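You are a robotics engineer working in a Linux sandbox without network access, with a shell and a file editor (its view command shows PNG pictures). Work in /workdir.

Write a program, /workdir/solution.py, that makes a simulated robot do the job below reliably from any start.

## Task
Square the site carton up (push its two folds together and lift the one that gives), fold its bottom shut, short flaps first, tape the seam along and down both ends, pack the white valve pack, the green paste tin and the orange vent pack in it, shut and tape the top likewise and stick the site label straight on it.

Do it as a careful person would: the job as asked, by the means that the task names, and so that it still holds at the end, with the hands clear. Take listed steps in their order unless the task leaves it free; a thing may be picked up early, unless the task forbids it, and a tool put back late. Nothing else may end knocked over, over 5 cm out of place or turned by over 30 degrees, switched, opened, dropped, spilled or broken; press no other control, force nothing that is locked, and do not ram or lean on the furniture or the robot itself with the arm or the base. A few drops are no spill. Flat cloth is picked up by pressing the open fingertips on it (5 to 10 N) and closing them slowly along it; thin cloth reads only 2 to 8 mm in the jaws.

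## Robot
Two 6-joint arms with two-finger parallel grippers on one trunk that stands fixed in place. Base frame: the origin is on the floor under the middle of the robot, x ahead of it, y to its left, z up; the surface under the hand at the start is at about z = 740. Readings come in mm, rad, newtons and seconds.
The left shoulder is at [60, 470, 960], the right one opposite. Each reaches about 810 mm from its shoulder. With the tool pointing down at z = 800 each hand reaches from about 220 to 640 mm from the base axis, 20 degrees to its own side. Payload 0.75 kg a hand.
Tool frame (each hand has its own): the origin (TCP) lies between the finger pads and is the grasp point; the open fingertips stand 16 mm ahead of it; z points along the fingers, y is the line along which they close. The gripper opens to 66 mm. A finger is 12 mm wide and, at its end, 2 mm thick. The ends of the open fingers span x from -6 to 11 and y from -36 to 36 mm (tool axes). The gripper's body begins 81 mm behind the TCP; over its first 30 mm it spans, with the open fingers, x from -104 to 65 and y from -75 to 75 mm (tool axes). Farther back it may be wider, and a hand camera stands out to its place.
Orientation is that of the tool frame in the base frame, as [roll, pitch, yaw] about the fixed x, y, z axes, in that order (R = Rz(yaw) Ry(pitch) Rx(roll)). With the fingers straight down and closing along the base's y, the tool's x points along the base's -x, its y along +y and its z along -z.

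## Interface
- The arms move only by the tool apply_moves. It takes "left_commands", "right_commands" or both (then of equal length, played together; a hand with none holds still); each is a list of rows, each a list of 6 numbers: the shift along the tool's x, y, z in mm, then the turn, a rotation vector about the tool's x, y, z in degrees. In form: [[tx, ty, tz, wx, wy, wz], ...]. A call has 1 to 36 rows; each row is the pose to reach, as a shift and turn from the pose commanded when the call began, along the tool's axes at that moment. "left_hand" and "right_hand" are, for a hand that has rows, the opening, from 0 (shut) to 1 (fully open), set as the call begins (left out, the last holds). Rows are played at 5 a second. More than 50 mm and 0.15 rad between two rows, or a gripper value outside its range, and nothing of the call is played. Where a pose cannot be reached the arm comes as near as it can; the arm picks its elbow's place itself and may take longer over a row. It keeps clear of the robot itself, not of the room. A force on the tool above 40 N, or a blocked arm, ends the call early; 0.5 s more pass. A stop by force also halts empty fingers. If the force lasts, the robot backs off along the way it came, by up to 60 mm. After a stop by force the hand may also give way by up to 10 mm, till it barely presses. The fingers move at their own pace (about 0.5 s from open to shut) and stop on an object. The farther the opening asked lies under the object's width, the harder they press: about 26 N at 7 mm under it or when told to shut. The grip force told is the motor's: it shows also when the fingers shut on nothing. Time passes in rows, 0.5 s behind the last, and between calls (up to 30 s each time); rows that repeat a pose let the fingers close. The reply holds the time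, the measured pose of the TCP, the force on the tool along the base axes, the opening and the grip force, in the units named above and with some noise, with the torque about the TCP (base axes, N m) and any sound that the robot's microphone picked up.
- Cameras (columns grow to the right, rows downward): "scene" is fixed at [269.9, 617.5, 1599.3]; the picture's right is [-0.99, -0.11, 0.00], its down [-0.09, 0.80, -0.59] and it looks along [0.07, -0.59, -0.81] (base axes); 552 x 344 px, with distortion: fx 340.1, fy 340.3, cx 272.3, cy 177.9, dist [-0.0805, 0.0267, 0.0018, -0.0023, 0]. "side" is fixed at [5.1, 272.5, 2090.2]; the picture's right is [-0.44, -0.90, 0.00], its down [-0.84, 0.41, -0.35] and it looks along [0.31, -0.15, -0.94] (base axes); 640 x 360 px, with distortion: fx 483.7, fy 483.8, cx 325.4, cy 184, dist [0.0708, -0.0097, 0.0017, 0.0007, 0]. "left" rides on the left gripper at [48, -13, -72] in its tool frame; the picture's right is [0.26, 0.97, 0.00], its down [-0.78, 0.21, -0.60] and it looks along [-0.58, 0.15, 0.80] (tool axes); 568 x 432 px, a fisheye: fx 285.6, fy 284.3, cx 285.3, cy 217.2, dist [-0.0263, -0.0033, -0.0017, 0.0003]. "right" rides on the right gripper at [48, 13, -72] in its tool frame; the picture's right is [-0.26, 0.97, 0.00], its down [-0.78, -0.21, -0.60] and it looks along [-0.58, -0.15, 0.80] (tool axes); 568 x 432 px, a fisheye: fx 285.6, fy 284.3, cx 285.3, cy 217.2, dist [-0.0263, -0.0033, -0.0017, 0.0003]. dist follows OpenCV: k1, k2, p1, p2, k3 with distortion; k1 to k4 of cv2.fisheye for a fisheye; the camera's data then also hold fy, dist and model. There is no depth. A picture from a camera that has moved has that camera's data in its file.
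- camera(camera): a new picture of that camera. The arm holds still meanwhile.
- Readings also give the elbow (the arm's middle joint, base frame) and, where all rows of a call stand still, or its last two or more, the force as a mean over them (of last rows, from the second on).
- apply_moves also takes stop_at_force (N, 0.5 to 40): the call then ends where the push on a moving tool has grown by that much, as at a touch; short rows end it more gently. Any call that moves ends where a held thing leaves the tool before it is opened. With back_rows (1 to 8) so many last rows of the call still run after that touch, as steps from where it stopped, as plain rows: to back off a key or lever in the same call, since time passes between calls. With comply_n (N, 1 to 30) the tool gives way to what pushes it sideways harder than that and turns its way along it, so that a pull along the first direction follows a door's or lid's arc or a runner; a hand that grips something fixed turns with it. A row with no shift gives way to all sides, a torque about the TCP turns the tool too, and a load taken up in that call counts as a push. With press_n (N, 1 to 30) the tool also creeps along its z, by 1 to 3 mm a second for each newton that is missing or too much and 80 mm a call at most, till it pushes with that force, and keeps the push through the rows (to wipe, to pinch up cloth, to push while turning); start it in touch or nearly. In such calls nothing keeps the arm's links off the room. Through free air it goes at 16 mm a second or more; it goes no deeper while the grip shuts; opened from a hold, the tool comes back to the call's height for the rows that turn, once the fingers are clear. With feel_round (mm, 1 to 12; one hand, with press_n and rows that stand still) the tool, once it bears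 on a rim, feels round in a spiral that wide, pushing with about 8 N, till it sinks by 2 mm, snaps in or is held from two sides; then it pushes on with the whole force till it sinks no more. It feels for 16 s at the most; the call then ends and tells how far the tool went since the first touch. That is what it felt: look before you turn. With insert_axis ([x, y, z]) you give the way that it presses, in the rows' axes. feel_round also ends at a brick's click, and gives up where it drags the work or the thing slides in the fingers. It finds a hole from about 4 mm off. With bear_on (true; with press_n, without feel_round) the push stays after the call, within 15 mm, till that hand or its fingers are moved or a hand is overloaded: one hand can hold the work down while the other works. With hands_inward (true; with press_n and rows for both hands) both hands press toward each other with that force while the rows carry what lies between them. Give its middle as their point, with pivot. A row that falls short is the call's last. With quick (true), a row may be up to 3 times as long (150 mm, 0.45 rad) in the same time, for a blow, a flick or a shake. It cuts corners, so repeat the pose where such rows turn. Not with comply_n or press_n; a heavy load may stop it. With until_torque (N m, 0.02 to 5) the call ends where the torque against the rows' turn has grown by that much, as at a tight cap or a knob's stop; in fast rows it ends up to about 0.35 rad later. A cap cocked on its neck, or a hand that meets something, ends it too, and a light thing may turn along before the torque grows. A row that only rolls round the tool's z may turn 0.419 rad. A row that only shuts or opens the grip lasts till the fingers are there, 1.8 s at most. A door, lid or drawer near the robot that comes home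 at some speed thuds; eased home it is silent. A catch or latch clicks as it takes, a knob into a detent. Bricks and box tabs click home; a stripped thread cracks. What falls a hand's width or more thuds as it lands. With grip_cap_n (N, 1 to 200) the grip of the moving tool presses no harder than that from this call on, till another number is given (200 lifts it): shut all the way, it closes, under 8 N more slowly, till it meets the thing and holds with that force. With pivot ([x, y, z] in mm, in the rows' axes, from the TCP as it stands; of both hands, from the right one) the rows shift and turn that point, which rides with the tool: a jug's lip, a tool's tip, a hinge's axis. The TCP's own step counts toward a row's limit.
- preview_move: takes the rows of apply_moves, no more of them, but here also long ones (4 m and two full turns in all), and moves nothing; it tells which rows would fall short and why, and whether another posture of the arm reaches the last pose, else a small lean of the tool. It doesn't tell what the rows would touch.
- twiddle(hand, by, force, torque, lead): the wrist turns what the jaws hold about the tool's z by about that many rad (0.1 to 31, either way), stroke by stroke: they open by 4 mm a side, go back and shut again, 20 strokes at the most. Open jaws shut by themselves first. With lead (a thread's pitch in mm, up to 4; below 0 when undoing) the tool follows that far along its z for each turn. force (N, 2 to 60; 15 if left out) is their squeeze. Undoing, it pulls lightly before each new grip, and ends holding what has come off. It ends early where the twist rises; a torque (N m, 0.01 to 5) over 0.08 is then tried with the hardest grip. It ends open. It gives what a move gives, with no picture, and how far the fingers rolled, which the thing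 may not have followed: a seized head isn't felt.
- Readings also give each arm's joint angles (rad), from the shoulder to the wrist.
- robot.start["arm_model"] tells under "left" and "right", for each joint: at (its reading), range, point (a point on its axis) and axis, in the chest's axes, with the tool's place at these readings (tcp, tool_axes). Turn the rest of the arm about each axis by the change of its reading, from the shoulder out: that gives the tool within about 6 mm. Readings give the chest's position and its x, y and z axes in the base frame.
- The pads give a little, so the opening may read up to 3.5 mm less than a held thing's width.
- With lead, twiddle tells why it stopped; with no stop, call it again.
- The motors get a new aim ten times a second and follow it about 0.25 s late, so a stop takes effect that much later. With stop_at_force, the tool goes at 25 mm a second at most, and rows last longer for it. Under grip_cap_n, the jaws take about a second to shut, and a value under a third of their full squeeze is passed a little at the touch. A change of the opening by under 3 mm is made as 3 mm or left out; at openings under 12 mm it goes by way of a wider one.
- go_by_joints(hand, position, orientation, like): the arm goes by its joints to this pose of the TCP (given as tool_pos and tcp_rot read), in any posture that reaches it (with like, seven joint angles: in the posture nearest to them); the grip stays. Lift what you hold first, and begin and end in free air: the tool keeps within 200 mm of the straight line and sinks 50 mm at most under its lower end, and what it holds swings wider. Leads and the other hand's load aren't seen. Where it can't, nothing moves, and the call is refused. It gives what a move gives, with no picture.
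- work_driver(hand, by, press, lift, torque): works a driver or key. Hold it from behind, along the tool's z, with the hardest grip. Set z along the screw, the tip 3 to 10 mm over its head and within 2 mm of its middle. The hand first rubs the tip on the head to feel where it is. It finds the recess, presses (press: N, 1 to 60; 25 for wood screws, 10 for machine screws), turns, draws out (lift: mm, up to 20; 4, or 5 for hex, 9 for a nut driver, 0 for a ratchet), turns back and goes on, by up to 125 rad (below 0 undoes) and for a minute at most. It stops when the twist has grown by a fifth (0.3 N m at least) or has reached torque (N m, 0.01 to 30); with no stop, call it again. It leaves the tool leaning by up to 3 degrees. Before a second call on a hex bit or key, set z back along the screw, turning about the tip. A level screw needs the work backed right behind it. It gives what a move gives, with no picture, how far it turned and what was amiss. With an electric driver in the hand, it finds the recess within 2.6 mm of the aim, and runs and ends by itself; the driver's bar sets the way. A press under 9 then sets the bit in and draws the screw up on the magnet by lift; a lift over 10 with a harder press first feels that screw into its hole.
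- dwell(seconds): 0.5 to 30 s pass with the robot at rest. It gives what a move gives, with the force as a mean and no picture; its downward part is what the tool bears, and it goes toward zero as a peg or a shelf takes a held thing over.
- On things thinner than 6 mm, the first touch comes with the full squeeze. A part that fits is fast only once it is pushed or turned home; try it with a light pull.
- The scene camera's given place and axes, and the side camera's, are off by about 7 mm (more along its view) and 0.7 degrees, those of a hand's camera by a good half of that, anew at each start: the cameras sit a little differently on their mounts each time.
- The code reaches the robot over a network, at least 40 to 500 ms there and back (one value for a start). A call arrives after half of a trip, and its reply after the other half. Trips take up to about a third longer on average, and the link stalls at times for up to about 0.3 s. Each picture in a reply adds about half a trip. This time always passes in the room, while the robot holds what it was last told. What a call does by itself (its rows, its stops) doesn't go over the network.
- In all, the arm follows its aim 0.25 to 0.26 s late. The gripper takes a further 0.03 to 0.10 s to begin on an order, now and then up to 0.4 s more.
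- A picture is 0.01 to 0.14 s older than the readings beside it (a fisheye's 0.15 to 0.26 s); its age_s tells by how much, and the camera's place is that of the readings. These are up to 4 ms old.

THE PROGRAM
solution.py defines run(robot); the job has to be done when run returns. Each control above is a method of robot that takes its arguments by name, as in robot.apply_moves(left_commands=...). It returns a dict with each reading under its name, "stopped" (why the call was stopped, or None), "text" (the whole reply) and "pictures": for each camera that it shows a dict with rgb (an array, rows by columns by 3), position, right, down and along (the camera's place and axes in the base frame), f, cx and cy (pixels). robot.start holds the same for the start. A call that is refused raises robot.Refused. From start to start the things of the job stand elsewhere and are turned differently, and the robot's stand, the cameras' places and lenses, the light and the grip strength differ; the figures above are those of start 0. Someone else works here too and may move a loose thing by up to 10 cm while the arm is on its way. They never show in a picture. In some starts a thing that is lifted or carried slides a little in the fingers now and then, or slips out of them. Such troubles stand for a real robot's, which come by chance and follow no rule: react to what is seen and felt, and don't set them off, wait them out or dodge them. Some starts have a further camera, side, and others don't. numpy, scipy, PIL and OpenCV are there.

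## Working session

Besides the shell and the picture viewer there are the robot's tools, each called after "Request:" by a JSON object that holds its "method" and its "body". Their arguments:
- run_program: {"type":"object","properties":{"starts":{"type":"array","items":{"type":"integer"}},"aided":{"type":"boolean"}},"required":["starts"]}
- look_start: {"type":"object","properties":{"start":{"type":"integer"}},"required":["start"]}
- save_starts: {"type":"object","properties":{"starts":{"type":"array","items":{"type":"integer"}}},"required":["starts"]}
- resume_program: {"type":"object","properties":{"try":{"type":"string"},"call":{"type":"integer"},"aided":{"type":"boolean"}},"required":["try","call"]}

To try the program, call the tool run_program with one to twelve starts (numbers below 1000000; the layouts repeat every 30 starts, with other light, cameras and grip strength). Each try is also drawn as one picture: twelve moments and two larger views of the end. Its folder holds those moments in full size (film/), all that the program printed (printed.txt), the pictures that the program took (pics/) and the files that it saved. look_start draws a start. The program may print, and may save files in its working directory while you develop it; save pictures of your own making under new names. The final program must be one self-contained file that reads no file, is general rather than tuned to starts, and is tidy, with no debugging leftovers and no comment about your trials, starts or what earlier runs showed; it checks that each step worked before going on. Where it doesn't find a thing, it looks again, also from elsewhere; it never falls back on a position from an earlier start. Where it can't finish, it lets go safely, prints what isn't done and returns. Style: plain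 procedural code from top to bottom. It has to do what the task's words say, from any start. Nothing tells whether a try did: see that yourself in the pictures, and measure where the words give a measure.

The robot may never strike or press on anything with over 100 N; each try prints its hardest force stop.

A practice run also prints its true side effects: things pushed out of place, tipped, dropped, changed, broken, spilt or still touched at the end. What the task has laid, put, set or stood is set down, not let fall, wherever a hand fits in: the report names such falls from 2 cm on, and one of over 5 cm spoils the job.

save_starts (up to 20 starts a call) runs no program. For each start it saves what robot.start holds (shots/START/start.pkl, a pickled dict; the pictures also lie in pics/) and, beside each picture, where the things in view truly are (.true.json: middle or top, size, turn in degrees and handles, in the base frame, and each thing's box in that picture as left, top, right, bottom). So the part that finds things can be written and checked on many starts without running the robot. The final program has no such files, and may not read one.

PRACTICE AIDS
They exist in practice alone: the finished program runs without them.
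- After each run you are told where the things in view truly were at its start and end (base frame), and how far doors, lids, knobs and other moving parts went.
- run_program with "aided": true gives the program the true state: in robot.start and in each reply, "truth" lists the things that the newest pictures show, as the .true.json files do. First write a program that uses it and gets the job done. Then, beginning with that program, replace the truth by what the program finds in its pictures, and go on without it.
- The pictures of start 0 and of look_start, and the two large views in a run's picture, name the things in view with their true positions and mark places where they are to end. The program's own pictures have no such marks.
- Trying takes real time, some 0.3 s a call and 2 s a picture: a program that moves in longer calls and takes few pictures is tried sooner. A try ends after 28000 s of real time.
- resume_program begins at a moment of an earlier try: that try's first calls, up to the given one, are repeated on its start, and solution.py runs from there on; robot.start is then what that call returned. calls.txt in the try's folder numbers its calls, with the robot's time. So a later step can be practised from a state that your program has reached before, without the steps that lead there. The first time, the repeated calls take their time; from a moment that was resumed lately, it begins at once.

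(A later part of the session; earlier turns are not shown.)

```bash
cd /workdir && ls && wc -l src/*.py && cat solution.py && cat dev.py && cat tools/stub.sh tools/build.py
```

```text
__pycache__
data
dev.py
old
pics
runs
shots
solution.py
src
start0
state
tools
view
   542 src/a_core.py
   179 src/b_room.py
    59 src/c_carton.py
   171 src/d_sight.py
   145 src/e_things.py
   130 src/f_poses.py
   262 src/g_plans.py
   132 src/h_look.py
   354 src/i_goods.py
   248 src/j_square.py
   239 src/k_fold.py
    98 src/l_pack.py
    99 src/z_run.py
  2658 total
import sys; sys.path.insert(0,'/workdir')
from dev import *
def run(robot): go(robot,0,2,retry=True,tag='t')
"""development harness: loads src/*.py into one namespace, logs calls, saves checkpoints for resume"""
import glob, pickle, os, json, sys, time, traceback
for _f in sorted(glob.glob('/workdir/src/*.py')):
    exec(compile(open(_f).read(), _f, 'exec'), globals())
np.set_printoptions(precision=1, suppress=True, linewidth=200)
NM={'flat carton':'site carton','feeder':'site label','tape gun':'blue tape gun','leaflet':'carton leaflet','valve pack':'white valve pack','paste tin':'green paste tin','vent pack':'orange vent pack'}
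LOG=[None]
def log(*a):
    s=' '.join(f'{x:.1f}' if isinstance(x,float) else str(x) for x in a)
    if LOG[0]: LOG[0].write(f"{S['robot'].n:4d} {s}\n"); LOG[0].flush()
    else: print(s)
SKIP=('play','follow','swing','g','bear','set_grip','where','<lambda>','<listcomp>','go','run','settle','look','<module>','wrapped')
def where():
    return '/'.join([f.name for f in traceback.extract_stack() if f.name not in SKIP and '/workdir/src' in f.filename][-2:])
class Counted:
    def __init__(s, robot, n=0): s.r = robot; s.n = n; s.start = robot.start; s.Refused = robot.Refused; s.truth = {}; s.note(robot.start); s.fresh=[]
    def note(s, r):
        for t in r.get('truth') or []: s.truth[t['name']] = dict(t, call=s.n)
    def __getattr__(s, k):
        f = getattr(s.r, k)
        def g(**kw):
            s.n += 1; os.makedirs('replies',exist_ok=True)
            if s.n<=REPLAY[1]:
                src=os.path.realpath(f'/workdir/runs/{REPLAY[0]}/replies/{s.n}.pkl'); kind,r=pickle.load(open(src,'rb')); os.symlink(src,f'replies/{s.n}.pkl')
                assert kind==k,f'replay differs at {s.n}: {kind} was recorded, {k} is asked'
            else:
                r = f(**kw); r={a:b for a,b in r.items() if a!='pictures' or k=='camera'}; pickle.dump((k,r),open(f'replies/{s.n}.pkl','wb'))
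            s.note(r); s.fresh = r.get('truth') or s.fresh
            if r.get('stopped'): log('  [stopped:', r['stopped'][:90], where(), ']')
            extra = [l[:150] for l in r.get('text', '').split('\n') if l and not l.startswith(('clock', 'left_', 'right_', 'chest', 'taken', 'left joints', 'right joints','stop','heard: rip'))]
            if extra: log('  [', extra, where(), ']')
            fr=[x for x in traceback.extract_stack() if '/workdir/src' in x.filename and x.name not in SKIP]
            t=f"{s.n} {k[:6]} {fr[-1].name if fr else ''}:{fr[-1].lineno if fr else ''} "+(kw.get('camera') or '')
            for h in SIDE:
                if h+'_commands' in kw: t+=f" {h[0].upper()}{len(kw[h+'_commands'])} {np.array(r[h+'_tool_pos']).round()} F{np.array(r[h+'_force']).round()} w{r[h+'_grip_width']}"
            open('trace.txt','a').write(t+' '+' '.join(l for l in r.get('text','').split('\n') if l.startswith('heard'))+'\n')
            return r
        return g
REPLAY=['',0]
def live(): return S['robot'].n>=REPLAY[1]
def checkpoint(name):
    r = S['robot']; d = {k: v for k, v in S.items() if k != 'robot'}; tr = os.path.basename(os.getcwd())
    pickle.dump((d, r.n, r.truth, tr), open(f'/workdir/state/{name}.pkl', 'wb')); log('CHECKPOINT', name, tr, r.n)
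def offline(name):
    import types
    d, n, truth, tr = pickle.load(open(f'/workdir/state/{name}.pkl', 'rb')); S.update({"parts":dict(THINGS),"fallen":set(),"packed":set(),**d},mishaps=0,doubts=[]); 'gun home' in S and S.setdefault('gun rest',S['at']['tape gun']); S['robot']=types.SimpleNamespace(truth=truth,n=n,tr=tr); return truth
def restore(robot, name):
    truth=offline(name); S['robot'] = Counted(robot, S['robot'].n); S['robot'].truth = {**truth, **S['robot'].truth}
def surveyed(n):
    T=offline(f'cal{n}'); S.update(pickle.load(open(f'/workdir/data/found{n}.pkl','rb')))
    for h in SIDE: carry(h)
    S['gun home']=S['gun rest']=S['at']['tape gun']
    return T
def startno(): return int(os.getcwd().split('start')[-1].split('_')[0])
def tru(name): return S['robot'].truth[name]
def truthpose(T,name):
    t=T.get(NM[name])
    if not t: return None
    G=placed(*t['centre'][:2],t['yaw'])
    return {'flat carton':G@pose(75*X),'feeder':G@spun(90*Z),'leaflet':G@spun(90*Z)@pose(-96*X)}.get(name,G)
def frame_fit():
    """rigid map from the truth's frame to mine, from the things found in the survey"""
    P=[(truthpose(S['robot'].truth,n)[:3,3],S['at'][n][:3,3]) for n in THINGS if n!='leaflet' and NM[n] in S['robot'].truth]
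    a,b=np.array(P).transpose(1,0,2)
    S['frame']=placed(*least_squares(lambda p:(at(placed(*p,0),a)-b)[:,:2].ravel(),np.zeros(3),loss='soft_l1').x,0)
def mine(p): return at(S.get('frame',np.eye(4)),p)
def peek(cams=('scene',)):
    for c in cams: S['robot'].camera(camera=c)
def carton_error(box,age=4):
    """truth minus model: shift, turn, true upper flaps, true shear"""
    T=S['robot'].truth; H={(s,e):hinge(box,s,e)[:3,3] for s in range(4) for e in(1,-1)}; a=[]; b=[]; up=np.full(4,np.nan); low=up.copy()
    for n,t in T.items():
        if n.endswith('flap') and t['call']>=S['robot'].n-age:
            p=mine(t['pivot']); k=min(H,key=lambda k:np.linalg.norm(H[k]-p)); a.append(H[k]); b.append(p); (up if k[1]>0 else low)[k[0]]=t['now']
    if len(a)<3: return None
    a,b=np.array(a),np.array(b); Rm=Rotation.align_vectors(b-b.mean(0),a-a.mean(0))[0].as_matrix()
    d=b.mean(0)+Rm@(box['K'][:3,3]-a.mean(0))-box['K'][:3,3]
    w=[T[k] for k in('site carton left wall','site carton right wall') if k in T]
    return d,angles(Rm),up,low,max(w,key=lambda t:t['call'])['now']-90
def true_K(box):
    e=carton_error(box); return pose(box['K'][:3,3]+e[0],turn(e[1])@box['K'][:3,:3])
def carton_report(box,label=''):
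    e=carton_error(box); K=box['K']
    if e: log(label,'K',K[:3,3].round(),round(yaw_of(K)),'err',e[0],e[1],'upper',box['upper'].round(),'true',e[2].round(),'shear %.0f/%.0f'%(box['shear'],e[4]))
    else: log(label,'K',K[:3,3].round(),round(yaw_of(K)),'upper',box['upper'].round(),'shear %.0f'%box['shear'])
def gun_true():
    t=tru('blue tape gun'); R0=(tool(R)@inv(S['in hand'][2]))[:3,:3]; c=np.array(t['centre']); h=np.array(t['handles'][0])-c
    def res(w):
        M=turn(w)@R0
        return np.r_[(M@[-93,-18,0]-h)/0.5,(np.degrees(np.arccos(np.clip(M[2,2],-1,1)))-t['tilt'])/0.4,wrap(yaw_of(M)-t['yaw'])*np.hypot(*M[:2,0])/0.4,w/50]
    return S['frame']@pose(c,turn(least_squares(res,np.zeros(3)).x)@R0)@pose(-29*Z)
def wrap_fn(name,after):
    f=globals()[name]
    def wrapped(*a,**k):
        r=f(*a,**k)
        try: after(r,*a,**k)
        except Exception as e: log('   (report failed',name,repr(e)[:80],')')
        return r
    globals()[name]=wrapped
def spy(*names):
    """after each live move made directly by these functions, take a picture and log the truth"""
    def after(r,paths,*a,**k):
        fr=[x for x in traceback.extract_stack() if '/workdir/src' in x.filename and x.name not in SKIP]
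        if fr[-1].name not in names: return
        if not live() and pickle.load(open(f"/workdir/runs/{REPLAY[0]}/replies/{S['robot'].n+1}.pkl",'rb'))[0]!='camera': return
        peek(); T=S['robot'].truth; t=T['site carton']; e=carton_error(S['carton'],0) if 'carton' in S and fr[-1].name!='open_fold' else None
        s=f"   {fr[-1].name}:{fr[-1].lineno}"+''.join(f" {h[0].upper()} lag{gap(forward(h,S['aim'][h]),tool(h))[:3]} F{force(h).round()} w{opening(h)}" for h in paths)
        w=max((T[k] for k in('site carton left wall','site carton right wall')),key=lambda t:t['call'])['now']
        if e and fr[-1].name!='fold_over': s+=f" K{e[0].round()}{e[1].round()} up{e[2].round()} sh{e[4]:.0f}"
        else: s+=f" C{t['centre']} y{t['yaw']} t{t['tilt']} wall {w}"
        if S.get('in hand',(0,0))[1]=='tape gun' and 'carton' in S and T['blue tape gun']['call']==S['robot'].n:
            K=true_K(S['carton']) if e else S['carton']['K']; G=inv(K)@gun_true(); s+=f" roller{at(G,ROLLER)} pitch {np.degrees(np.arctan2(-G[2,0],G[2,1])):.0f} axle{np.degrees(np.arcsin(G[[0,2],2])).round()} {' '.join(x[7:] for x in S['reply']['text'].split(chr(10)) if x.startswith('heard'))} seam{(inv(S['carton']['K'])@S.get('seam',K))[[0,2],3]}"
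        log(s)
    wrap_fn('play',after)
def watch():
    def a_fit(r,box,views,*a,**k):
        S['share']=r[1]; os.path.exists(f"fit{S['robot'].n}.pkl") or pickle.dump((box,[{k:v for k,v in w.items() if k not in('tones','clear')} for w in views],a,k,{k:v for k,v in S.items() if k!='robot'},S['robot'].truth,S['robot'].n),open(f"fit{S['robot'].n}.pkl",'wb'))
    wrap_fn('fit_carton',a_fit)
    wrap_fn('see_carton',lambda r,*a,**k:carton_report(r,f"{where().split('/')[-1]} share {S['share']:.2f}"))
    def a_see(r,name,*a,**k):
        T=S['at'][name]; G=truthpose(S['robot'].truth,name) if S['robot'].fresh else None
        log(where().split('/')[-1],name,r is not False,T[:2,3].round(),round(yaw_of(T)),*(('err',(mine(G[:3,3])-T[:3,3])[:2],float(wrap(yaw_of(S['frame']@G)-yaw_of(T),180))) if G is not None else ()))
    wrap_fn('see',a_see); wrap_fn('still_there',a_see)
    def a_gun(r,*a):
        G=tool(R)@inv(S['in hand'][2]); log('held gun',r,'off grip',gap(GUN_GRIP,S['in hand'][2]),*(('roller err',at(gun_true(),ROLLER)-at(G,ROLLER)) if S['robot'].fresh else ()))
    wrap_fn('see_held_gun',a_gun)
    def a_best(r,fits):
        if where().endswith('fold_over'): log('fork check',[(round(b['shear']),round(s,2)) for b,s in fits],*(('true',carton_error(r[0])[4]) if carton_error(r[0]) else ()))
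    wrap_fn('best_fit',a_best)
    f=globals()['let_go']
    def noted_let_go():
        e=sys.exc_info()[1]; log('   AT',' < '.join(f'{f.name}:{f.lineno}' for f in traceback.extract_tb(e.__traceback__)[::-1] if f.name not in SKIP)); peek(); f()
    globals()['let_go']=noted_let_go
def go(robot,first=0,last=99,tag='s',source=None,before=None,replay=('',0),retry=False):
    """run the steps first..last with a checkpoint after each"""
    REPLAY[:]=replay; n=startno(); LOG[0]=open('log.txt','w'); globals()['print']=log
    if first==0: begin(Counted(robot))
    elif source=='cal':
        surveyed(n); t=S['robot']; S['robot']=Counted(robot,t.n); S['robot'].truth=t.truth; frame_fit()
    else: restore(robot,source or f'{tag}{n}_{first}')
    watch()
    if before: before()
    for k in range(first,min(last+1,len(STEPS))):
        log('==',k,STEPS[k][0],'t=%.0f'%S['reply']['clock'])
        try: attempt(STEPS[k][1]) if retry else STEPS[k][1]()
        except Exception as e:
            log('FAILED',repr(e),' < '.join(f'{f.name}:{f.lineno}' for f in traceback.extract_tb(e.__traceback__)[::-1] if f.name!='wrapped')); peek(); return
        if k==0 and S['robot'].truth: frame_fit()
        checkpoint(f'{tag}{n}_{k+1}')
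    log('END t=%.0f'%S['reply']['clock'])
def replay_view(tr,n):
    rep=lambda k:pickle.load(open(f'/workdir/runs/{tr}/replies/{k}.pkl','rb'))[1]
    r=S['robot']; S['robot']=type('R',(),dict(dwell=lambda s,**k:rep(n-1),camera=lambda s,**k:rep(n)))()
    v=look(list(rep(n)['pictures'])[0]); S['robot']=r
    for t in rep(n).get('truth') or []: r.truth[t['name']]=dict(t,call=n)
    return v
def why(hand,poses,skip=(),width=None):
    out=[]
    for T in poses:
        q=inverse(hand,T)
        if q is None: out.append('far'); continue
        b=arm_balls(hand,q,width); d={n:distance(b,bl) for n,bl in S['room'].items() if n not in skip}
        j=np.argmin(np.minimum(q-LOW,HIGH-q)); d[f'ease(q{j+1},q3={np.degrees(q[2]):.0f},q5={np.degrees(q[4]):.0f})']=3*ease(q); n=min(d,key=d.get); out.append(f'{n}:{d[n]:.0f}')
    return ' '.join(out)
def survey_views(n):
    T=offline(f'cal{n}'); V=pickle.load(open(f'/workdir/data/views{n}.pkl','rb')); S['white']={}
    for v in V:
        if 'arms' not in v: v['arms']=np.vstack([arm_balls(h,v['read']+S['offset'][h] if v['name']==h else PARKED,66) for h in SIDE])
    balance(V); return T,V
def draw(view,parts,zoom=1,others=[]):
    im=view['rgb'][:,:,::-1].copy(); im[uncovered(view)==0]//=2; im[uncovered(view)==0,0]+=50; im=cv2.resize(im,None,fx=zoom,fy=zoom,interpolation=cv2.INTER_CUBIC)
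    r=rim_profiles(parts,view,others,3,6.)
    if r:
        for p,f in zip(r['pixels'],r['free']): cv2.circle(im,tuple(int(x) for x in (p+.5)*zoom),1,(0,255,0) if f else (255,0,255),-1)
    return cv2.rotate(im,cv2.ROTATE_180)
def sheet(ims,cols=3,w=480,out='/workdir/view/a.png'):
    sys.path.insert(0, '/workdir/tools'); from mont import mont
    mont(ims, out, cols, w)
def gun_report(tag,hand='right'):
    for cam in (hand,'scene'):
        peek((cam,)); t=S['robot'].truth['blue tape gun']
        if t['call']==S['robot'].n: break
    else: log(tag,'not seen',opening(hand)); return
    T=tool(hand); c=mine(t['centre']); d=c-T[:3,3]; side=unit(np.cross(T[:3,1],Z))
    log(tag,'w',opening(hand),'tcp',T[:3,3].round(),'len %.0f'%np.linalg.norm(d),'swing %.0f'%np.degrees(np.arctan2(d@side,-d[2])),'hand %.0f'%np.degrees(np.arctan2(T[:3,2]@side,-T[2,2])),'aside %.0f'%(d@T[:3,1]),'tilt',t['tilt'],'F',force(hand).round())
#!/bin/bash
printf "import sys; sys.path.insert(0,'/workdir')\nfrom dev import *\ndef run(robot): go(robot,$1)\n" > /workdir/solution.py; cat /workdir/solution.py | tail -1
import glob
s=''.join(open(f).read() for f in sorted(glob.glob('/workdir/src/*.py')))
open('/workdir/solution.py','w').write(s); compile(s,'solution.py','exec'); print(len(s.split('\n')),'lines')
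```

```bash
cd /workdir && cat src/j_square.py
```

```text
# ---------------------------------------------------------------- squaring the carton and standing it up

def drag_flat(places, alongs):
    """Lead the flat carton through some places under the open fingertips of one hand or both."""
    ways = {hand: plan_press(hand, places, options)[1] for hand, options in alongs.items()}
    flat = "flat carton" in S["at"]
    for hand, way in ways.items():
        travel(hand, shifted(way[0], (110 if flat else 180) * Z), then=way * (len(ways) == 1),
               grip={hand: 66 if len(ways) == 1 else 58})
    if flat and not still_there("flat carton", R):
        raise Trouble("the flat carton is no longer where it was")
    press = {hand: -8 * Z for hand in ways}
    follow({hand: [shifted(way[0], 12 * Z)] for hand, way in ways.items()}, 90)
    follow({hand: way[:1] for hand, way in ways.items()}, 30, push={hand: 0 * Z for hand in ways})
    bear(press)
    follow({hand: way[1:] for hand, way in ways.items()}, 45, push=press)
    follow({hand: [shifted(way[-1], (way[-1] - tool(hand))[:3, 3] * [1, 1, 0])] for hand, way in ways.items()}, 30, push=press)
    for hand in ways:
        S["aim"][hand] = joints(hand)
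    bear({hand: 0 * Z for hand in ways})
    follow({hand: [shifted(tool(hand), 50 * Z)] for hand in ways}, 70)
    note("flat carton", places[-1])


def plan_squaring(F, K, skip):
    """The flat carton's way to a place where it can be squared: slid there, or slid, turned and slid again."""
    rating, (G,) = plan_flat(F, K, skip)
    plans = [(rating + 4, [G])]
    for by in np.array([-70, -80, -60]) - yaw_of(F) if rating < 12 else ():
        first, (P,) = plan_turn(F, by, skip)
        Q = turning(P, by)[-1]
        second, (G,) = plan_flat(Q, K, skip)
        plans.append((min(first + 5, second), [P, Q, G]))
    return max(plans, key=lambda plan: plan[0])[1]


def prepare_squaring():
    """Clear the goods and the gun out of the way, and bring the flat carton to where it has room."""
    loose = {*MOVABLE, "tape gun"}
    for attempt in range(8):
        K = S["work"] = plan_work(STILTS, loose)
        zones = [block(placed(K[0, 3] - 10, K[1, 3] + 15, 0), [420, 400, 400]), block(plan_packing(loose), [290, 240, 400])]
        F = see("flat carton")
        way = [F] if rate_flat(F, K, loose) > 12 - 2 * attempt else plan_squaring(F, K, loose)
        swept = [between(a, b, t) for a, b in zip([F] + way, way) for t in (0.25, 0.5, 0.75, 1) if way[0] is not F]
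        fixed = make_room(zones + [block(W, [410, 290, 400]) for W in swept] + [block(way[-1], [670, 290, 400], [-35, 0, 0])])
        if loose & fixed:
            loose -= fixed
        elif way[0] is F:
            return
        elif len(way) > 1 and np.hypot(*(way[0] - F)[:2, 3]) < 20:
            drag_flat([between(F, way[1], t) for t in np.linspace(0, 1, 5)], {L: (-120, -150), R: (100,)})
        elif np.hypot(*(way[0] - F)[:2, 3]) > 3:
            drag_flat([F, way[0]], {R: (0, 40, 80)})
    raise Trouble("the flat carton could not be brought to a place with room to square it")


def note_opened():
    """The carton may be flat no longer: till it is seen again, it is taken to have sprung half open."""
    del S["room"]["flat carton"]
    note_carton(lying(front_wall(S["at"].pop("flat carton")), 28))


def open_fold(rise):
    """Push the flat carton's folds together and lift the right one; let go again if it does not give."""
    B = front_wall(S["at"]["flat carton"])
    stop = plan_stop(B)[1]
    travel(L, shifted(stop_finger(B, *stop, 14), 90 * Z), grip={L: 0})
    travel(R, shifted(fold_push(B, 2, 14), 90 * Z), grip={R: 24})
    if not still_there("flat carton", R):
        raise Trouble("the flat carton is no longer where it was")
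    B = front_wall(S["at"]["flat carton"])
    floor = {L: stop_finger(B, *stop, 12), R: fold_push(B, 2, 34, 1.1 - fold_line(2)[2])}
    follow({hand: [shifted(T, 8 * Z)] for hand, T in floor.items()}, 70)
    follow({hand: [shifted(T, -3 * Z)] for hand, T in floor.items()}, 15, push={hand: -1.5 * Z for hand in SIDE})
    low = {hand: np.clip((tool(hand) - T)[2, 3], -4, 4) for hand, T in floor.items()}

    def right(angle, back=0.0):
        return fold_push(B, angle, back, rise + low[R])

    def squeeze(newtons):
        return {L: newtons * B[:3, 0] - 1.5 * Z, R: -newtons * B[:3, 0]}

    note_opened()
    follow({R: [shifted(right(2, 30), 12 * Z)]}, 40)
    follow({R: [shifted(right(2, 8), 3 * Z)]}, 30)
    follow({L: [shifted(stop_finger(B, *stop), low[L] * Z)], R: [right(2)]}, 15, push=squeeze(1))
    bear(squeeze(6))
    follow({R: [right(11)]}, 25, push=squeeze(6))
    for share in (0.5, 0.67, 0.84, 1):
        bear(squeeze(share * hardest_squeeze(B)), 5)
    follow({R: [right(20), right(35)]}, 30, push=squeeze(9))
    spans = [np.linalg.norm(at(tool(R), TIP) - at(tool(L), TIP)), np.linalg.norm(at(right(35), TIP) - at(stop_finger(B, *stop), TIP))]
    if abs(spans[0] - spans[1] + 5) > 13:
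        follow({R: [right(20), right(2)]}, 30, push=squeeze(5))
        bear(squeeze(0))
        follow({L: [floor[L], shifted(floor[L], 60 * Z)], R: [right(2, 12), shifted(right(2, 12), 60 * Z)]}, 60)
        return
    follow({R: [right(a) for a in (45, 57, 69, 80)]}, 45, push=squeeze(3))
    follow({R: [right(a) for a in (67, 54, 41, 28)]}, 45, push=squeeze(0))
    follow({L: [floor[L], shifted(floor[L], 60 * Z)], R: [right(28, 20), backed(right(28, 20), 50)]}, 60)


def fold_over():
    """Take the raised fold between the right fingers and bring it so far over that the tube springs back square."""
    box = S["carton"]
    start, B = box["shear"] + 90, lying_on(box)
    stop = plan_stop(B)[1]
    beside = stop_finger(B, *stop, 14)
    travel(L, shifted(beside, 70 * Z), grip={L: 0})
    follow({L: [shifted(beside, 3 * Z), shifted(stop_finger(B, *stop, 1), 1.5 * Z)]}, 40)
    travel(R, fold_fork(B, start, 45), grip={R: 24})
    follow({R: [fold_fork(B, start, 8)]}, 40)
    way = np.linspace(start, max(start, 84), 7)
    follow({R: [fold_fork(B, a, b) for a, b in zip(way, (4, 3, 2, 1, 0, 0, 0))]}, 40, push={R: -2 * B[:3, 0] - 2 * Z})
    newtons = 16 if start < 60 else 6  # downward, so that stiff creases do not shove the tube's floor away along the bench
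    bear({R: -newtons * (Z + 0.2 * B[:3, 0])})
    follow({L: [shifted(beside, 8 * Z), shifted(beside, 110 * Z)]}, 70)
    travel(L, PARKED, grip={L: 66})
    follow({R: [fold_fork(B, a) for a in (92, 100)]}, 40, push={R: -(newtons + 1) * Z})
    follow({R: [fold_fork(B, 108)]}, 40, push={R: -(4 + newtons / 2) * Z})
    views = peer(L, at(B, 75 * Z), 400) + [look(R)]
    fits = [fit_carton(lying(B @ pose((fold_line(108) - fold_line(angle)) * X), angle), views, 20) for angle in (108, 88, 70)]
    seen, share = best_fit(fits)
    if seen["shear"] < 4 and (share > fits[0][1] + 0.1 or fits[0][0]["shear"] < 4):
        B, farthest = lying_on(seen), seen["shear"] + 90
    else:
        farthest = 138
        follow({R: [fold_fork(B, a) for a in (118, 128, farthest)]}, 40, push={R: -4 * Z})
    follow({R: [fold_fork(B, a) for a in np.linspace(farthest, farthest - 42, 7)[1:]]}, 40, push={R: -2 * Z})
    withdraw(R, 30, 40, 50)
    note_carton(lying(B, farthest - 48))


def square_up():
    """Open the flat carton into a tube, and fold that over till it stays square."""
    for _ in range(14):
        if "flat carton" in S["at"]:
            S["pushes"] = S.get("pushes", 0) + 1
            if S["pushes"] > 1:
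                prepare_squaring()
            open_fold((2.7, 1.2, 0.0, 1.8)[S["pushes"] % 4])
            continue
        B = lying_on(S["carton"])
        box = see_carton(S["carton"], play_mm=20, others=[lying(B, angle) for angle in (2, 15, 28, 60, 90)])
        if box["shear"] > -5 - 5 * S.get("overfolds", 0):
            return
        F = placed(*at(lying_on(box), 75 * X)[:2], yaw_of(box["K"]))
        if box["shear"] < -80:
            del S["room"]["carton"], S["carton"]
            note("flat carton", F)
        elif plan_stop(lying_on(box))[0] < 4:
            drag_flat([F, *plan_flat(F, S["work"], CARTON)[1]], {R: (0, 40, 80)})
            note_opened()
        else:
            fold_over()
            S["overfolds"] = min(S.get("overfolds", 0) + 1, 3)
    raise Trouble("the carton could not be squared up")


def stand_up():
    """Take the lying tube by its upper near flap and the wall behind that, and stand it with that end up."""
    box = tube = S.setdefault("tube", S["carton"])
    for k in range(4):
        if k or S["mishaps"]:
            box = see_carton(S["carton"], others=[carton(S["work"]), tube])
        if box["K"][2, 2] > 0.5:
            return
        carry_carton(box, *raising_way(box, S["work"], *plan_raising(box, S["work"])[1]))
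    raise Trouble("the carton does not stand")


def pinch(hand):
    if not 1.2 < set_grip(hand, 0, 4, grip_cap_n=200) < 7:
        raise Trouble("the carton's flap was missed")


def carry_carton(box, entry, carrying, leaving):
    travel(R, entry[0], then=entry + carrying + leaving, grip={R: 36})
    settle({R: entry[0]})
    follow({R: entry[1:]}, 50)
    pinch(R)
    carry(R, np.zeros((0, 4)))
    follow({R: carrying[:-2]}, 90)
    follow({R: carrying[-2:]}, 35, push={R: -1 * Z})
    set_grip(R, 30)
    carry(R)
    note_carton(dict(box, K=carrying[-1] @ inv(entry[-1]) @ box["K"]))
    follow({R: leaving}, 70)


def carry_by_edges(poses, newtons):
    """Squeeze the carton between both hands by two upright edges, and take it through some poses."""
    def squeeze(K, newtons, down=0.0):
        return {hand: -s * newtons * K[:3, :3] @ DIAGONAL - down * Z for hand, s in SIDE.items()}

    ways = {hand: plan_edge(hand, poses)[1] for hand in SIDE}
    for hand, way in ways.items():
        travel(hand, way[0], grip={hand: 66})
    follow({hand: way[1:2] for hand, way in ways.items()}, 40, push=squeeze(poses[0], 0))
    bear(squeeze(poses[0], newtons), 5)
    for hand in SIDE:
        carry(hand, np.zeros((0, 4)))
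    for k in range(1, len(poses)):
        follow({hand: [way[k + 1]] for hand, way in ways.items()}, 90 if k < len(poses) - 1 else 30,
               push=squeeze(poses[k], newtons))
    for hand in SIDE:
        carry(hand)
    bear(squeeze(poses[-1], newtons / 2, 3))
    bear(squeeze(poses[-1], 0), 5)
    follow({hand: way[-1:] for hand, way in ways.items()}, 50)


def place_carton(rate, seen=False):
    """See that the standing carton is at a place that is rated well, or else take it toward the work place."""
    for attempt in range(4):
        box = S["carton"] if seen and attempt == 0 else see_carton(S["carton"])
        off = gap(box["K"], S["work"])
        if rate(box["K"]) > 15 - 5 * attempt or np.hypot(*off[:2]) < 7 and abs(off[5]) < 2.5:
            return box
        rating, way = plan_shift(box, S["work"])
        if rating > 0:
            carry_carton(box, *way)
            continue
        rating, (poses,) = choose(lambda poses: min(plan_edge(hand, poses)[0] for hand in SIDE),
                                  [(shifting(box["K"], between(box["K"], S["work"], t)),) for t in (1, 0.7, 0.4)], 5)
        if rating < 0:
            break
        carry_by_edges(poses, 12 if max(min(box["upper"]), min(box["lower"])) > 80 else 4)
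        note_carton(dict(box, K=poses[-1]))
    if rate(S["carton"]["K"]) < 0:
        raise Trouble("the carton could not be put in place")
    return see_carton(S["carton"])


# ---------------------------------------------------------------- turning the carton over

def turn_over():
    """Roll the carton over between both hands, onto its taped end."""
    if "ways up" in S and min(see_carton(S["carton"], play_mm=22, others=S["ways up"])["lower"]) > 80:
        return
    box = place_carton(lambda K: plan_flip(K)[0] + 10, seen=True)
    poses = flipping(box["K"], *plan_flip(box["K"])[1])
    S["ways up"] = [box, carton(upright(poses[-1]), OPEN, SHUT)]
    carry_by_edges(poses, 15)
    see_carton(S["ways up"][1], play_mm=22, flaps=(12, 12, 12, 12))
```

```bash
cd /workdir && cat src/e_things.py
```

```text
# ---------------------------------------------------------------- finding the things

# Each thing's parts (size, colour, middle, corners), in a frame that lies on the bench under it.
THINGS = {
    "flat carton": [((372, 254, 9), "card", (0, 0, 4.5), 4)],
    "feeder": [((114, 76, 1), "white", (0, 0, 75.2), 4), ((110, 120, 74), "slate", (32, 0, 37), 4)],
    "tape gun": [((133, 21, 30), "blue", (-87, -18, 29), 4), ((74, 74, 1), "blue", (34, 8, 53.5), 20),
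                 ((110, 110, 48), "tape", (34, 8, 29), 24), ((25, 25, 50), "dark", (141, -50, 29), 12)],
    "leaflet": [((50, 420, 1), "white", (25, 0, 0), 4)],
    "valve pack": [((95, 48, 38), "pale", (0, 0, 19), 4)],
    "paste tin": [((53, 53, 36), "green", (0, 0, 18), 16)],
    "vent pack": [((60, 42, 32), "orange", (0, 0, 16), 4), ((60, 13, 0.4), "pale", (0, 0, 32.2), 4)],
}
# How the gun may lie once it has fallen: on its proper face, on the other one, or on either edge.
GUN_LIES = [pose(height * Z, turn(pitch * Y) @ turn(roll * X))
            for height, pitch, roll in ((0, 0, 0), (51, -1, 176), (49, -22, -90), (46, -7, 90))]
# The goods on their sides or ends.
TIPPED = {
    "valve pack": [[((95, 38, 48), "pale", (0, 0, 24), 4)]],
    "paste tin": [[((50, 36, 46), "green", (0, 0, 23), 4)]],
    "vent pack": [[((60, 32, 42), "orange", (0, 0, 21), 4)], [((42, 32, 60), "orange", (0, 0, 30), 4)]],
}
GOODS = ("valve pack", "paste tin", "vent pack")


def shape(name, T):
    if name == "leaflet":
        return [part(T @ spun(-61.3 * Y), (309, 420, 1), "white", (154.5, 0, 0))]
    return [part(T, *piece) for piece in S["parts"][name]]


def is_round(name):
    return S["parts"][name][0][3] > 4


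def stains(views, points, colour):
    """How much of a colour the pictures show at an array of points, and where any of them sees it."""
    total = weight = np.zeros(points.shape[:2])
    for view in views:
        both, inside = sampled(view, points, np.dstack([tones(view), uncovered(view)]))
        way = points - view["place"][:3, 3]
        share = inside * (both[..., 3] > 0.9) * (view["f"] * way[..., 2] / (way ** 2).sum(2)) ** 2
        total, weight = total + share * likeness(both[..., :3], colour), weight + share
    return (total / (weight + 1e-9)).astype(np.float32), weight > 0


def spot(pieces, views, middle, span, yaws, allowed=None):
    """The likeliest places (x, y, yaw) for a thing, by the colours of its parts' tops."""
    corner, count = np.asarray(middle[:2]) - span, (np.full(2, 2) * span / 4).astype(int)
    rim = int(max(np.hypot(*size[:2]) / 2 + np.hypot(*centre[:2]) for size, _, centre, _ in pieces) / 4) + 5
    scores = np.zeros((len(yaws), count[1], count[0]))
    for size, colour, centre, corners in pieces:
        top = BENCH + centre[2] + size[2] / 2
        found = stains(views, grid([*(corner - 4 * rim), top], 4 * X, 4 * Y, *(count + 2 * rim)), colour)[0]
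        for score, yaw in zip(scores, yaws):
            T, ring, _, _ = part(placed(0, 0, yaw), size, colour, centre, corners)
            inside = np.zeros((2 * rim + 1, 2 * rim + 1), np.float32)
            cv2.fillConvexPoly(inside, (4 * at(T, np.c_[ring, 0 * ring[:, 0]])[:, :2] + 16 * rim).astype(np.int32), 1, shift=4)
            around = cv2.dilate(inside, np.ones((9, 9))) - inside
            score += cv2.matchTemplate(found, inside / inside.sum() - around / around.sum(), cv2.TM_CCORR)
    points = grid([*corner, BENCH], 4 * X, 4 * Y, *count)
    if allowed:
        scores *= allowed(points)
    best = []
    for _ in range(3):
        k, row, column = np.unravel_index(scores.argmax(), scores.shape)
        best.append((scores.max() / len(pieces), [*points[row, column, :2], yaws[k]]))
        scores *= np.linalg.norm(points - points[row, column], axis=2) > 30
    return best


def note(name, T):
    """Remember where a thing is, also as something to keep clear of."""
    S["at"][name] = T
    S["room"][name] = as_blocks(shape(name, T))
    if name == "tape gun":
        S["room"][name].append(block(T, [90, 56, 58], [108, -34, 29]))
    if name == "feeder":
        S["room"][name] = [block(T, [116, 78, 36], [0, 0, 58]), block(T, [118, 120, 74], [26, 0, 37])]


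def boxed(pieces, lie):
    """The parts of a thing that lies turned over, as upright ones of the same extent."""
    return [(np.sqrt(lie[:3, :3] ** 2 @ np.square(size)), colour, at(lie, centre), corners if abs(lie[2, 2]) > 0.9 else 4)
            for size, colour, centre, corners in pieces if lie[2, 2] > 0.9 or min(size[:1] + size[2:]) > 25]


def find(name, views, near=None, within=150):
    """Look for a thing in some pictures, near a place or all over the bench. True if it was found."""
    def allowed(points):
        free = points[..., 0] > S["edge"] - 10
        for other_name, T in S["at"].items():
            if other_name != name and other_name in S["room"] and other_name != "leaflet":
                for size, _, centre, _ in S["parts"][other_name]:
                    free &= (np.abs(at(inv(T), points) - centre)[..., :2] > np.array(size[:2]) / 2).any(2)
        return free & (points[..., 1] < S["left edge"])

    middle, span = ((570, -100), np.array([380, 700])) if near is None else (near[:3, 3], np.full(2, within))
    yaws = {"flat carton": range(-180, 0, 4), "leaflet": range(-40, 41, 4), "feeder": range(-72, 73, 6),
            "tape gun": range(-180, 180, 6)}.get(name, range(-90, 90, 10))
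    manners, tries = [(S["parts"][name], np.eye(4))], []
    if name in S["fallen"]:
        manners = product([THINGS[name], *TIPPED.get(name, [])], GUN_LIES if name == "tape gun" else [np.eye(4)])
    for k, (parts, lie) in enumerate(manners):
        S["parts"][name] = parts
        for score, guess in spot(boxed(parts, lie), views, middle, span, [0] if is_round(name) else list(yaws), allowed):
            close = [view for view in views if in_picture(view, project(view, [*guess[:2], BENCH + 30]), -60)]
            close.sort(key=lambda view: np.linalg.norm(view["place"][:3, 3] - [*guess[:2], BENCH]))
            numbers, share, _ = fit(lambda p: shape(name, placed(*p) @ lie), guess, [20, 20, 0.01 if is_round(name) else 10],
                                    close[:6], [name], 30 if name == "leaflet" else 14)
            tries.append((score + share + 0.05 * (k == 0), score, share, placed(*numbers) @ lie, parts))
    _, score, share, T, S["parts"][name] = max(tries, key=lambda t: t[0])
    if score < 0.15 or share < 0.25:
        return False
    note(name, T)
    return True


def bench_edge(views, corner, outward, along, steps, length):
    """How far outward from a corner of the searched strip the bench ends: where it gets darker and colder."""
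    points = grid([*corner, BENCH], 3 * outward, 8 * along, steps, length // 8)
    drops = []
    for view in views:
        both, inside = sampled(view, points, np.dstack([tones(view), uncovered(view)]))
        level, shown = both[..., :3] @ [3, 0, 1], inside & (both[..., 3] > 0.9) & (likeness(both[..., :3], "card") < 0.5)
        drops.append(np.ma.masked_array(np.clip(level[:, :-3] - level[:, 3:], -0.4, 0.4), ~(shown[:, :-3] & shown[:, 3:])))
    drops = np.ma.concatenate(drops)
    return 3 * (np.argmax(drops.sum(0).filled(0) / (drops.count(0) + 40)) + 1.5)


def take_stock():
    """Survey the bench and find its edges and all things on it."""
    for _ in range(2):
        views = survey()
        balance(views)
        S["edge"] = 420 - bench_edge(views, (420, -550), -X, Y, 85, 900)
        S["left edge"] = 280 + bench_edge(views, (S["edge"] + 20, 280), Y, X, 130, 400)
        furnish(S["edge"])
        missing = [name for name in THINGS if not find(name, views)]
        if not missing:
            S["gun home"] = S["gun rest"] = S["at"]["tape gun"]
            return
    raise Trouble("not found on the bench: " + ", ".join(missing))
```

```bash
cd /workdir && cat src/d_sight.py && grep -n "def survey" -A60 src/a_core.py | head -120; head -30 runs/088_start34/log.txt; ls tools
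```

```text
# ---------------------------------------------------------------- fitting shapes to pictures

# Ranges of warmth, redness and lightness, each against the bench's own colour.
COLOURS = {"card": ([0.12, -0.25, -1.7], [1.2, 0.13, 0.6]), "tape": ([0.42, -0.4, -1.5], [1.5, -0.02, 0.8]),
           "orange": ([0.4, -0.12, -1.5], [1.6, 0.4, 0.6]), "green": ([-0.45, -1.5, -1.5], [0.2, -0.25, 0.8]),
           "blue": ([-1.5, -0.3, -1.5], [-0.3, 0.3, 0.6]), "white": ([-0.3, -0.1, 0.2], [-0.03, 0.15, 2.0]),
           "pale": ([-1.2, -0.15, -0.55], [-0.06, 0.2, 2.0]), "slate": ([-0.35, -0.1, -1.8], [-0.07, 0.15, -0.15]),
           "dark": ([-0.4, -0.25, -4.0], [0.3, 0.25, -0.7])}


def tones(view):
    if "tones" not in view:
        logs = np.log((view["rgb"].astype(np.float32) + 4) / (S["white"][view["name"]] + 4))
        view["tones"] = (logs @ np.array([[0.64, 0.77, 0], [0.13, -1.41, 1], [-0.77, 0.64, 0]])).astype(np.float32)
    return view["tones"]


def likeness(shades, colour):
    low, high = COLOURS[colour]
    return np.clip(np.minimum(shades - low, high - shades) / [0.08, 0.08, 0.2] + 0.5, 0, 1).prod(-1)


def balance(views):
    """Take each camera's colour of the bench as its neutral."""
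    points = grid([360, -600, BENCH], 12 * X, 12 * Y, 25, 78)
    for name in {view["name"] for view in views}:
        seen = np.vstack([shades[inside] for view in views if view["name"] == name
                          for shades, inside in [sampled(view, points)]]).astype(np.float32)
        seen = seen[(seen.min(1) > 60) & (seen.max(1) < 1.45 * seen.min(1))]
        S["white"][name] = np.median(seen, 0)


def uncovered(view):
    """The pixels that show neither of the arms."""
    if "clear" not in view:
        clear = np.ones(view["rgb"].shape[:2], np.uint8)
        balls = view["arms"]
        near = at(inv(view["place"]), balls[:, :3])
        far = np.linalg.norm(near, axis=1)
        shown = (near[:, 2] > 0.3 * far) & (far > 1.3 * balls[:, 3] + 12)
        sizes = view["f"] * (balls[:, 3] + 3.5) / (far if view["model"] == "fisheye" else near[:, 2] + 1e-6) + 2
        for (u, v), size in zip(project(view, balls[shown, :3]), sizes[shown]):
            cv2.circle(clear, (int(u), int(v)), int(size), 0, -1)
        if view["name"] in SIDE:
            clear = cv2.morphologyEx(clear, cv2.MORPH_OPEN, np.ones((25, 25)))
        view["clear"] = clear
    return view["clear"]


def part(T, size, colour, centre=(0, 0, 0), corners=4):
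    """A box, or with more corners a cylinder about z: its frame, its outline, its half size and its colour."""
    a = (np.arange(corners) + 0.5) * 360 / corners
    ring = np.column_stack([cosd(a), sind(a)]) * (np.sqrt(2) if corners == 4 else 1.01)
    return T @ pose(centre), ring * np.array(size[:2]) / 2, np.array(size, float) / 2, colour


def as_blocks(parts):
    return [(inv(T), half) for T, _, half, _ in parts]


def first_hits(eye, points, blocks):
    """For each block and point: at what share of the way from the eye to the point its ray meets the block."""
    back, half = np.array([b[0] for b in blocks]), np.array([b[1] for b in blocks])[:, None]
    start = (back[:, :3, :3] @ eye + back[:, :3, 3])[:, None]
    way = (points - eye) @ back[:, :3, :3].transpose(0, 2, 1) + 1e-9
    a, b = (-half - start) / way, (half - start) / way
    enter, leave = np.minimum(a, b).max(2), np.maximum(a, b).min(2)
    return np.where((enter < leave) & (enter > 0), enter, np.inf)


def rim_points(parts, eye, spacing, only):
    """Points along the parts' rims as the eye sees them: part numbers, places and directions in each part."""
    out = []
    for k in range(len(parts)) if only is None else [only]:
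        T, ring, half, _ = parts[k]
        e = at(inv(T), eye)
        along = np.roll(ring, -1, 0) - ring
        facing = along[:, 1] * (e[0] - ring[:, 0]) > along[:, 0] * (e[1] - ring[:, 1])
        rims = [(np.r_[ring[i], z], np.r_[along[i], 0]) for z in (-half[2], half[2])
                for i in np.flatnonzero(facing != ((e[2] - z) * z > 0))]
        rims += [(np.r_[ring[i], -half[2]], 2 * half[2] * Z) for i in np.flatnonzero(facing != np.roll(facing, 1))]
        for start, way in rims:
            count = round(np.linalg.norm(way) / spacing + 0.2)
            out += [(k, *(start + way * (i + 0.5) / count), *way) for i in range(count)]
    out = np.array(out).reshape(-1, 7)
    return out[:, 0].astype(int), out[:, 1:4], out[:, 4:]


def carried(parts, index, local):
    frames = np.array([p[0] for p in parts])[index]
    return np.einsum("nij,nj->ni", frames[:, :3, :3], local) + frames[:, :3, 3]


def rim_profiles(parts, view, others, reach, spacing, only=None):
    """How much like a rim the picture looks at each step across the visible rims of some parts, or of only one."""
    eye = view["place"][:3, 3]
    index, local, along = rim_points(parts, eye, spacing, only)
    points = carried(parts, index, local)
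    outward = np.cross(carried(parts, index, local + along) - points, points - eye)
    outward /= np.linalg.norm(outward, axis=1)[:, None] + 1e-9
    outward *= np.sign((outward * (points - carried(parts, index, 0 * local))).sum(1))[:, None]
    hits = first_hits(eye, points + 3 * outward, as_blocks(parts) + others)
    hits[index, np.arange(len(index))] = np.inf
    pixels = project(view, points)
    keep = (hits.min(0) > 1.004) & in_picture(view, pixels, reach + 3) & (points[:, 2] > BENCH - 3)
    if not keep.any():
        return None
    index, local, pixels, hits = index[keep], local[keep], pixels[keep], hits[:len(parts), keep]
    run = project(view, carried(parts, index, local + 0.01 * along[keep])) - pixels
    run /= np.linalg.norm(run, axis=1)[:, None] + 1e-9
    normal = run[:, ::-1] * [1, -1]
    normal *= np.sign((normal * (project(view, (points + outward)[keep]) - pixels)).sum(1))[:, None]
    line = pixels[:, None] + np.arange(-reach - 2.5, reach + 3)[None, :, None] * normal[:, None]
    shades = sum(cv2.remap(tones(view), *(line + side * run[:, None]).astype(np.float32).transpose(2, 0, 1),
                           cv2.INTER_LINEAR) for side in (-1.5, -0.5, 0.5, 1.5)) / 4
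    clear = cv2.remap(uncovered(view), *line.astype(np.float32).transpose(2, 0, 1), cv2.INTER_NEAREST)
    colours = np.array([p[3] for p in parts])
    like = np.zeros(clear.shape)
    for colour in set(colours[index]):
        like[colours[index] == colour] = likeness(shades[colours[index] == colour], colour)
    step = np.linalg.norm((shades[:, 3:-2] - shades[:, 2:-3] + 0.5 * (shades[:, 4:-1] - shades[:, 1:-4])) * [2, 2, 1], axis=2)
    inner, outer = (like[:, :-5] + like[:, 1:-4]) / 2, (like[:, 4:-1] + like[:, 5:]) / 2
    free = ~(np.isfinite(hits) & (colours[:, None] == colours[index])).any(0)
    gate = np.where(free[:, None], 0.15 + 0.15 * inner + 0.7 * np.maximum(inner - outer, 0), 0.5 * inner)
    seen = (clear[:, :-5] & clear[:, 5:]) > 0
    shown = seen[:, reach]
    return dict(index=index[shown], local=local[shown], pixels=pixels[shown], normal=normal[shown], free=free[shown],
                step=step[shown], score=(gate * step / (step + 0.15) * seen)[shown])


def fit(shape, guess, spread, views, skip=(), doubt=15.0, spacing=12.0):
    """Adjust the numbers of a shape till its rims lie on those in the pictures.

    Returns the numbers, the share of the outline that was found, and how far each number may be off."""
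    guess, spread = np.array(guess, float), np.array(spread, float)
    numbers, others, found, sure = guess.copy(), room(("bench", "stand", *skip)), 0.0, np.diag(spread ** -2.0)
    for span in [d for d in (doubt, doubt, doubt / 2, doubt / 4) if d > 4] + [3.0, 3.0]:
        parts, rows = shape(numbers), []
        nudged = [shape(numbers + d) for d in np.eye(len(numbers)) * 0.05]
        for view in views:
            scale = view["f"] / np.linalg.norm(parts[0][0][:3, 3] - view["place"][:3, 3])
            reach = int(np.clip(span * scale, 3, 30))
            rim = rim_profiles(parts, view, others, reach, spacing)
            if not rim or not len(rim["index"]):
                continue
            n, step = np.arange(len(rim["index"])), rim["step"]
            peak = (step >= np.roll(step, 1, 1)) & (step >= np.roll(step, -1, 1))
            peak[:, [0, -1]] = False
            score = rim["score"] * peak * np.exp(-0.5 * np.linspace(-1, 1, 2 * reach + 1) ** 2)
            best = np.clip(score.argmax(1), 1, 2 * reach - 1)
            a, b, c = (step[n, best + i] for i in (-1, 0, 1))
            miss = best - reach + np.clip(0.5 * (a - c) / (a - 2 * b + c - 1e-9), -0.5, 0.5)
            slope = [((project(view, carried(p, rim["index"], rim["local"])) - rim["pixels"]) * rim["normal"]).sum(1) * 20
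                     for p in nudged]
            noise = np.hypot(0.6, 0.8 * scale)
            rows.append(np.column_stack([miss / noise, score[n, best], rim["free"], np.full(len(n), reach / noise / 3),
                                         np.array(slope).T / noise]))
        if not rows:
            return numbers, 0.0, spread
        rows = np.vstack(rows)
        miss, strength, free, wide, slope = *rows[:, :4].T, rows[:, 4:]
        change = np.zeros(len(numbers))
        for tighten in (3, 2, 1, 1, 1):
            weight = 0.3 * strength / (1 + ((miss - slope @ change) / (tighten * wide)) ** 2) ** 2
            sure = slope.T @ (slope * weight[:, None]) + np.diag(spread ** -2.0)
            change = np.linalg.solve(sure, slope.T @ (miss * weight) + (guess - numbers) / spread ** 2)
        numbers = numbers + change
        found = (free * (strength > 0.25) * (np.abs(miss - slope @ change) < 2)).sum() / (free.sum() + 3)
    return numbers, found, np.sqrt(np.diag(np.linalg.inv(sure)))
530:def survey():
531-    """Look the bench over with both hand cameras and calibrate the arms on what they saw."""
532-    views = []
533-    swing({hand: PARKED for hand in SIDE})
534-    for extra in (0.0, 0.12):
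535-        for hand in SIDE:
536-            for q in SURVEY:
537-                swing({hand: q - [extra, 0, extra / 2, 0, 0, 2 * extra]})
538-                views.append(look(hand))
539-            swing({hand: PARKED})
540-        if calibrate(views):
541-            return views
542-    raise Trouble("the arms could not be calibrated on the bench")
   0 == 0 look the bench over t=0
  90 Mishap: not found on the bench: vent pack
  90    AT take_stock:145 < attempt:79
 186 Mishap: not found on the bench: vent pack
 186    AT take_stock:145 < attempt:79
 282 Mishap: not found on the bench: vent pack
 282    AT take_stock:145 < attempt:79
 378 Mishap: not found on the bench: vent pack
 378    AT take_stock:145 < attempt:79
 474 Mishap: not found on the bench: vent pack
 474    AT take_stock:145 < attempt:79
 525 CHECKPOINT t34_1 088_start34 525
 525 == 1 make room t=1087
 531 prepare_squaring flat carton True [ 412. -153.] -90 err [-0.6  0.5] -0.4
 537 make_room paste tin True [314.  90.] 0 err [-0.2  0. ] 1.5
 541 take_good paste tin True [314.  91.] 0 err [-0.1 -0.4] 1.5
 553 take_gun tape gun True [ 413. -481.] 10 err [-0.4 -2.3] -0.3
 556 take_gun tape gun True [ 414. -482.] 10 err [-1.2 -1.6] -0.2
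 567 held gun True off grip [-0.2 -0.1 -0.2  0.1 -4.6 -0.2] roller err [-1.4 -2.9 -1.7]
 576 drag_flat flat carton True [ 411. -155.] -89 err [0.8 2.3] -1.4
 589 prepare_squaring flat carton True [ 431. -197.] -91 err [-0.4  0.7] -0.4
 589 CHECKPOINT t34_2 088_start34 589
 589 == 2 square the carton up t=1211
 593 open_fold flat carton True [ 429. -194.] -90 err [ 1.3 -2.1] -1.7
 614 square_up share 0.08 K [ 426. -186.  780.] -91 err [ 0.2 -0.3 -0.7] [0.3 0.  0.2] upper [4. 1. 1. 2.] true [-0.  0.  0.  0.] shear -61/-62
 630 fork check [(17, np.float64(0.88)), (7, np.float64(0.62)), (-17, np.float64(0.49))] true 17.5
 631   [stopped: stopped in row 11 (right hand): the held thing left the tool; the commanded pose is now th square_up/fold_over ]
 640 square_up share 0.95 K [ 431. -121.  818.] -90 err [-0.1  0.6  0.2] [-0.  -0.   0.3] upper [-0. -1.  1.  2.] true [-0.  0.  0.  0.] shear -7/-7
 640 CHECKPOINT t34_3 088_start34 640
 640 END t=1318
__pycache__
ba.py
brief.sh
build.py
calx.py
design.py
dims.py
droptest.py
dry.py
dryall.sh
ed.py
ends.py
fake.py
findall.py
fitm.py
flaps.py
fric.py
hit.py
layouts.py
mis.sh
mont.py
plan_view.py
recal.py
rl.sh
rolls.py
sq.sh
stub.sh
summ.py
tape_stub.py
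tapestat.py
```

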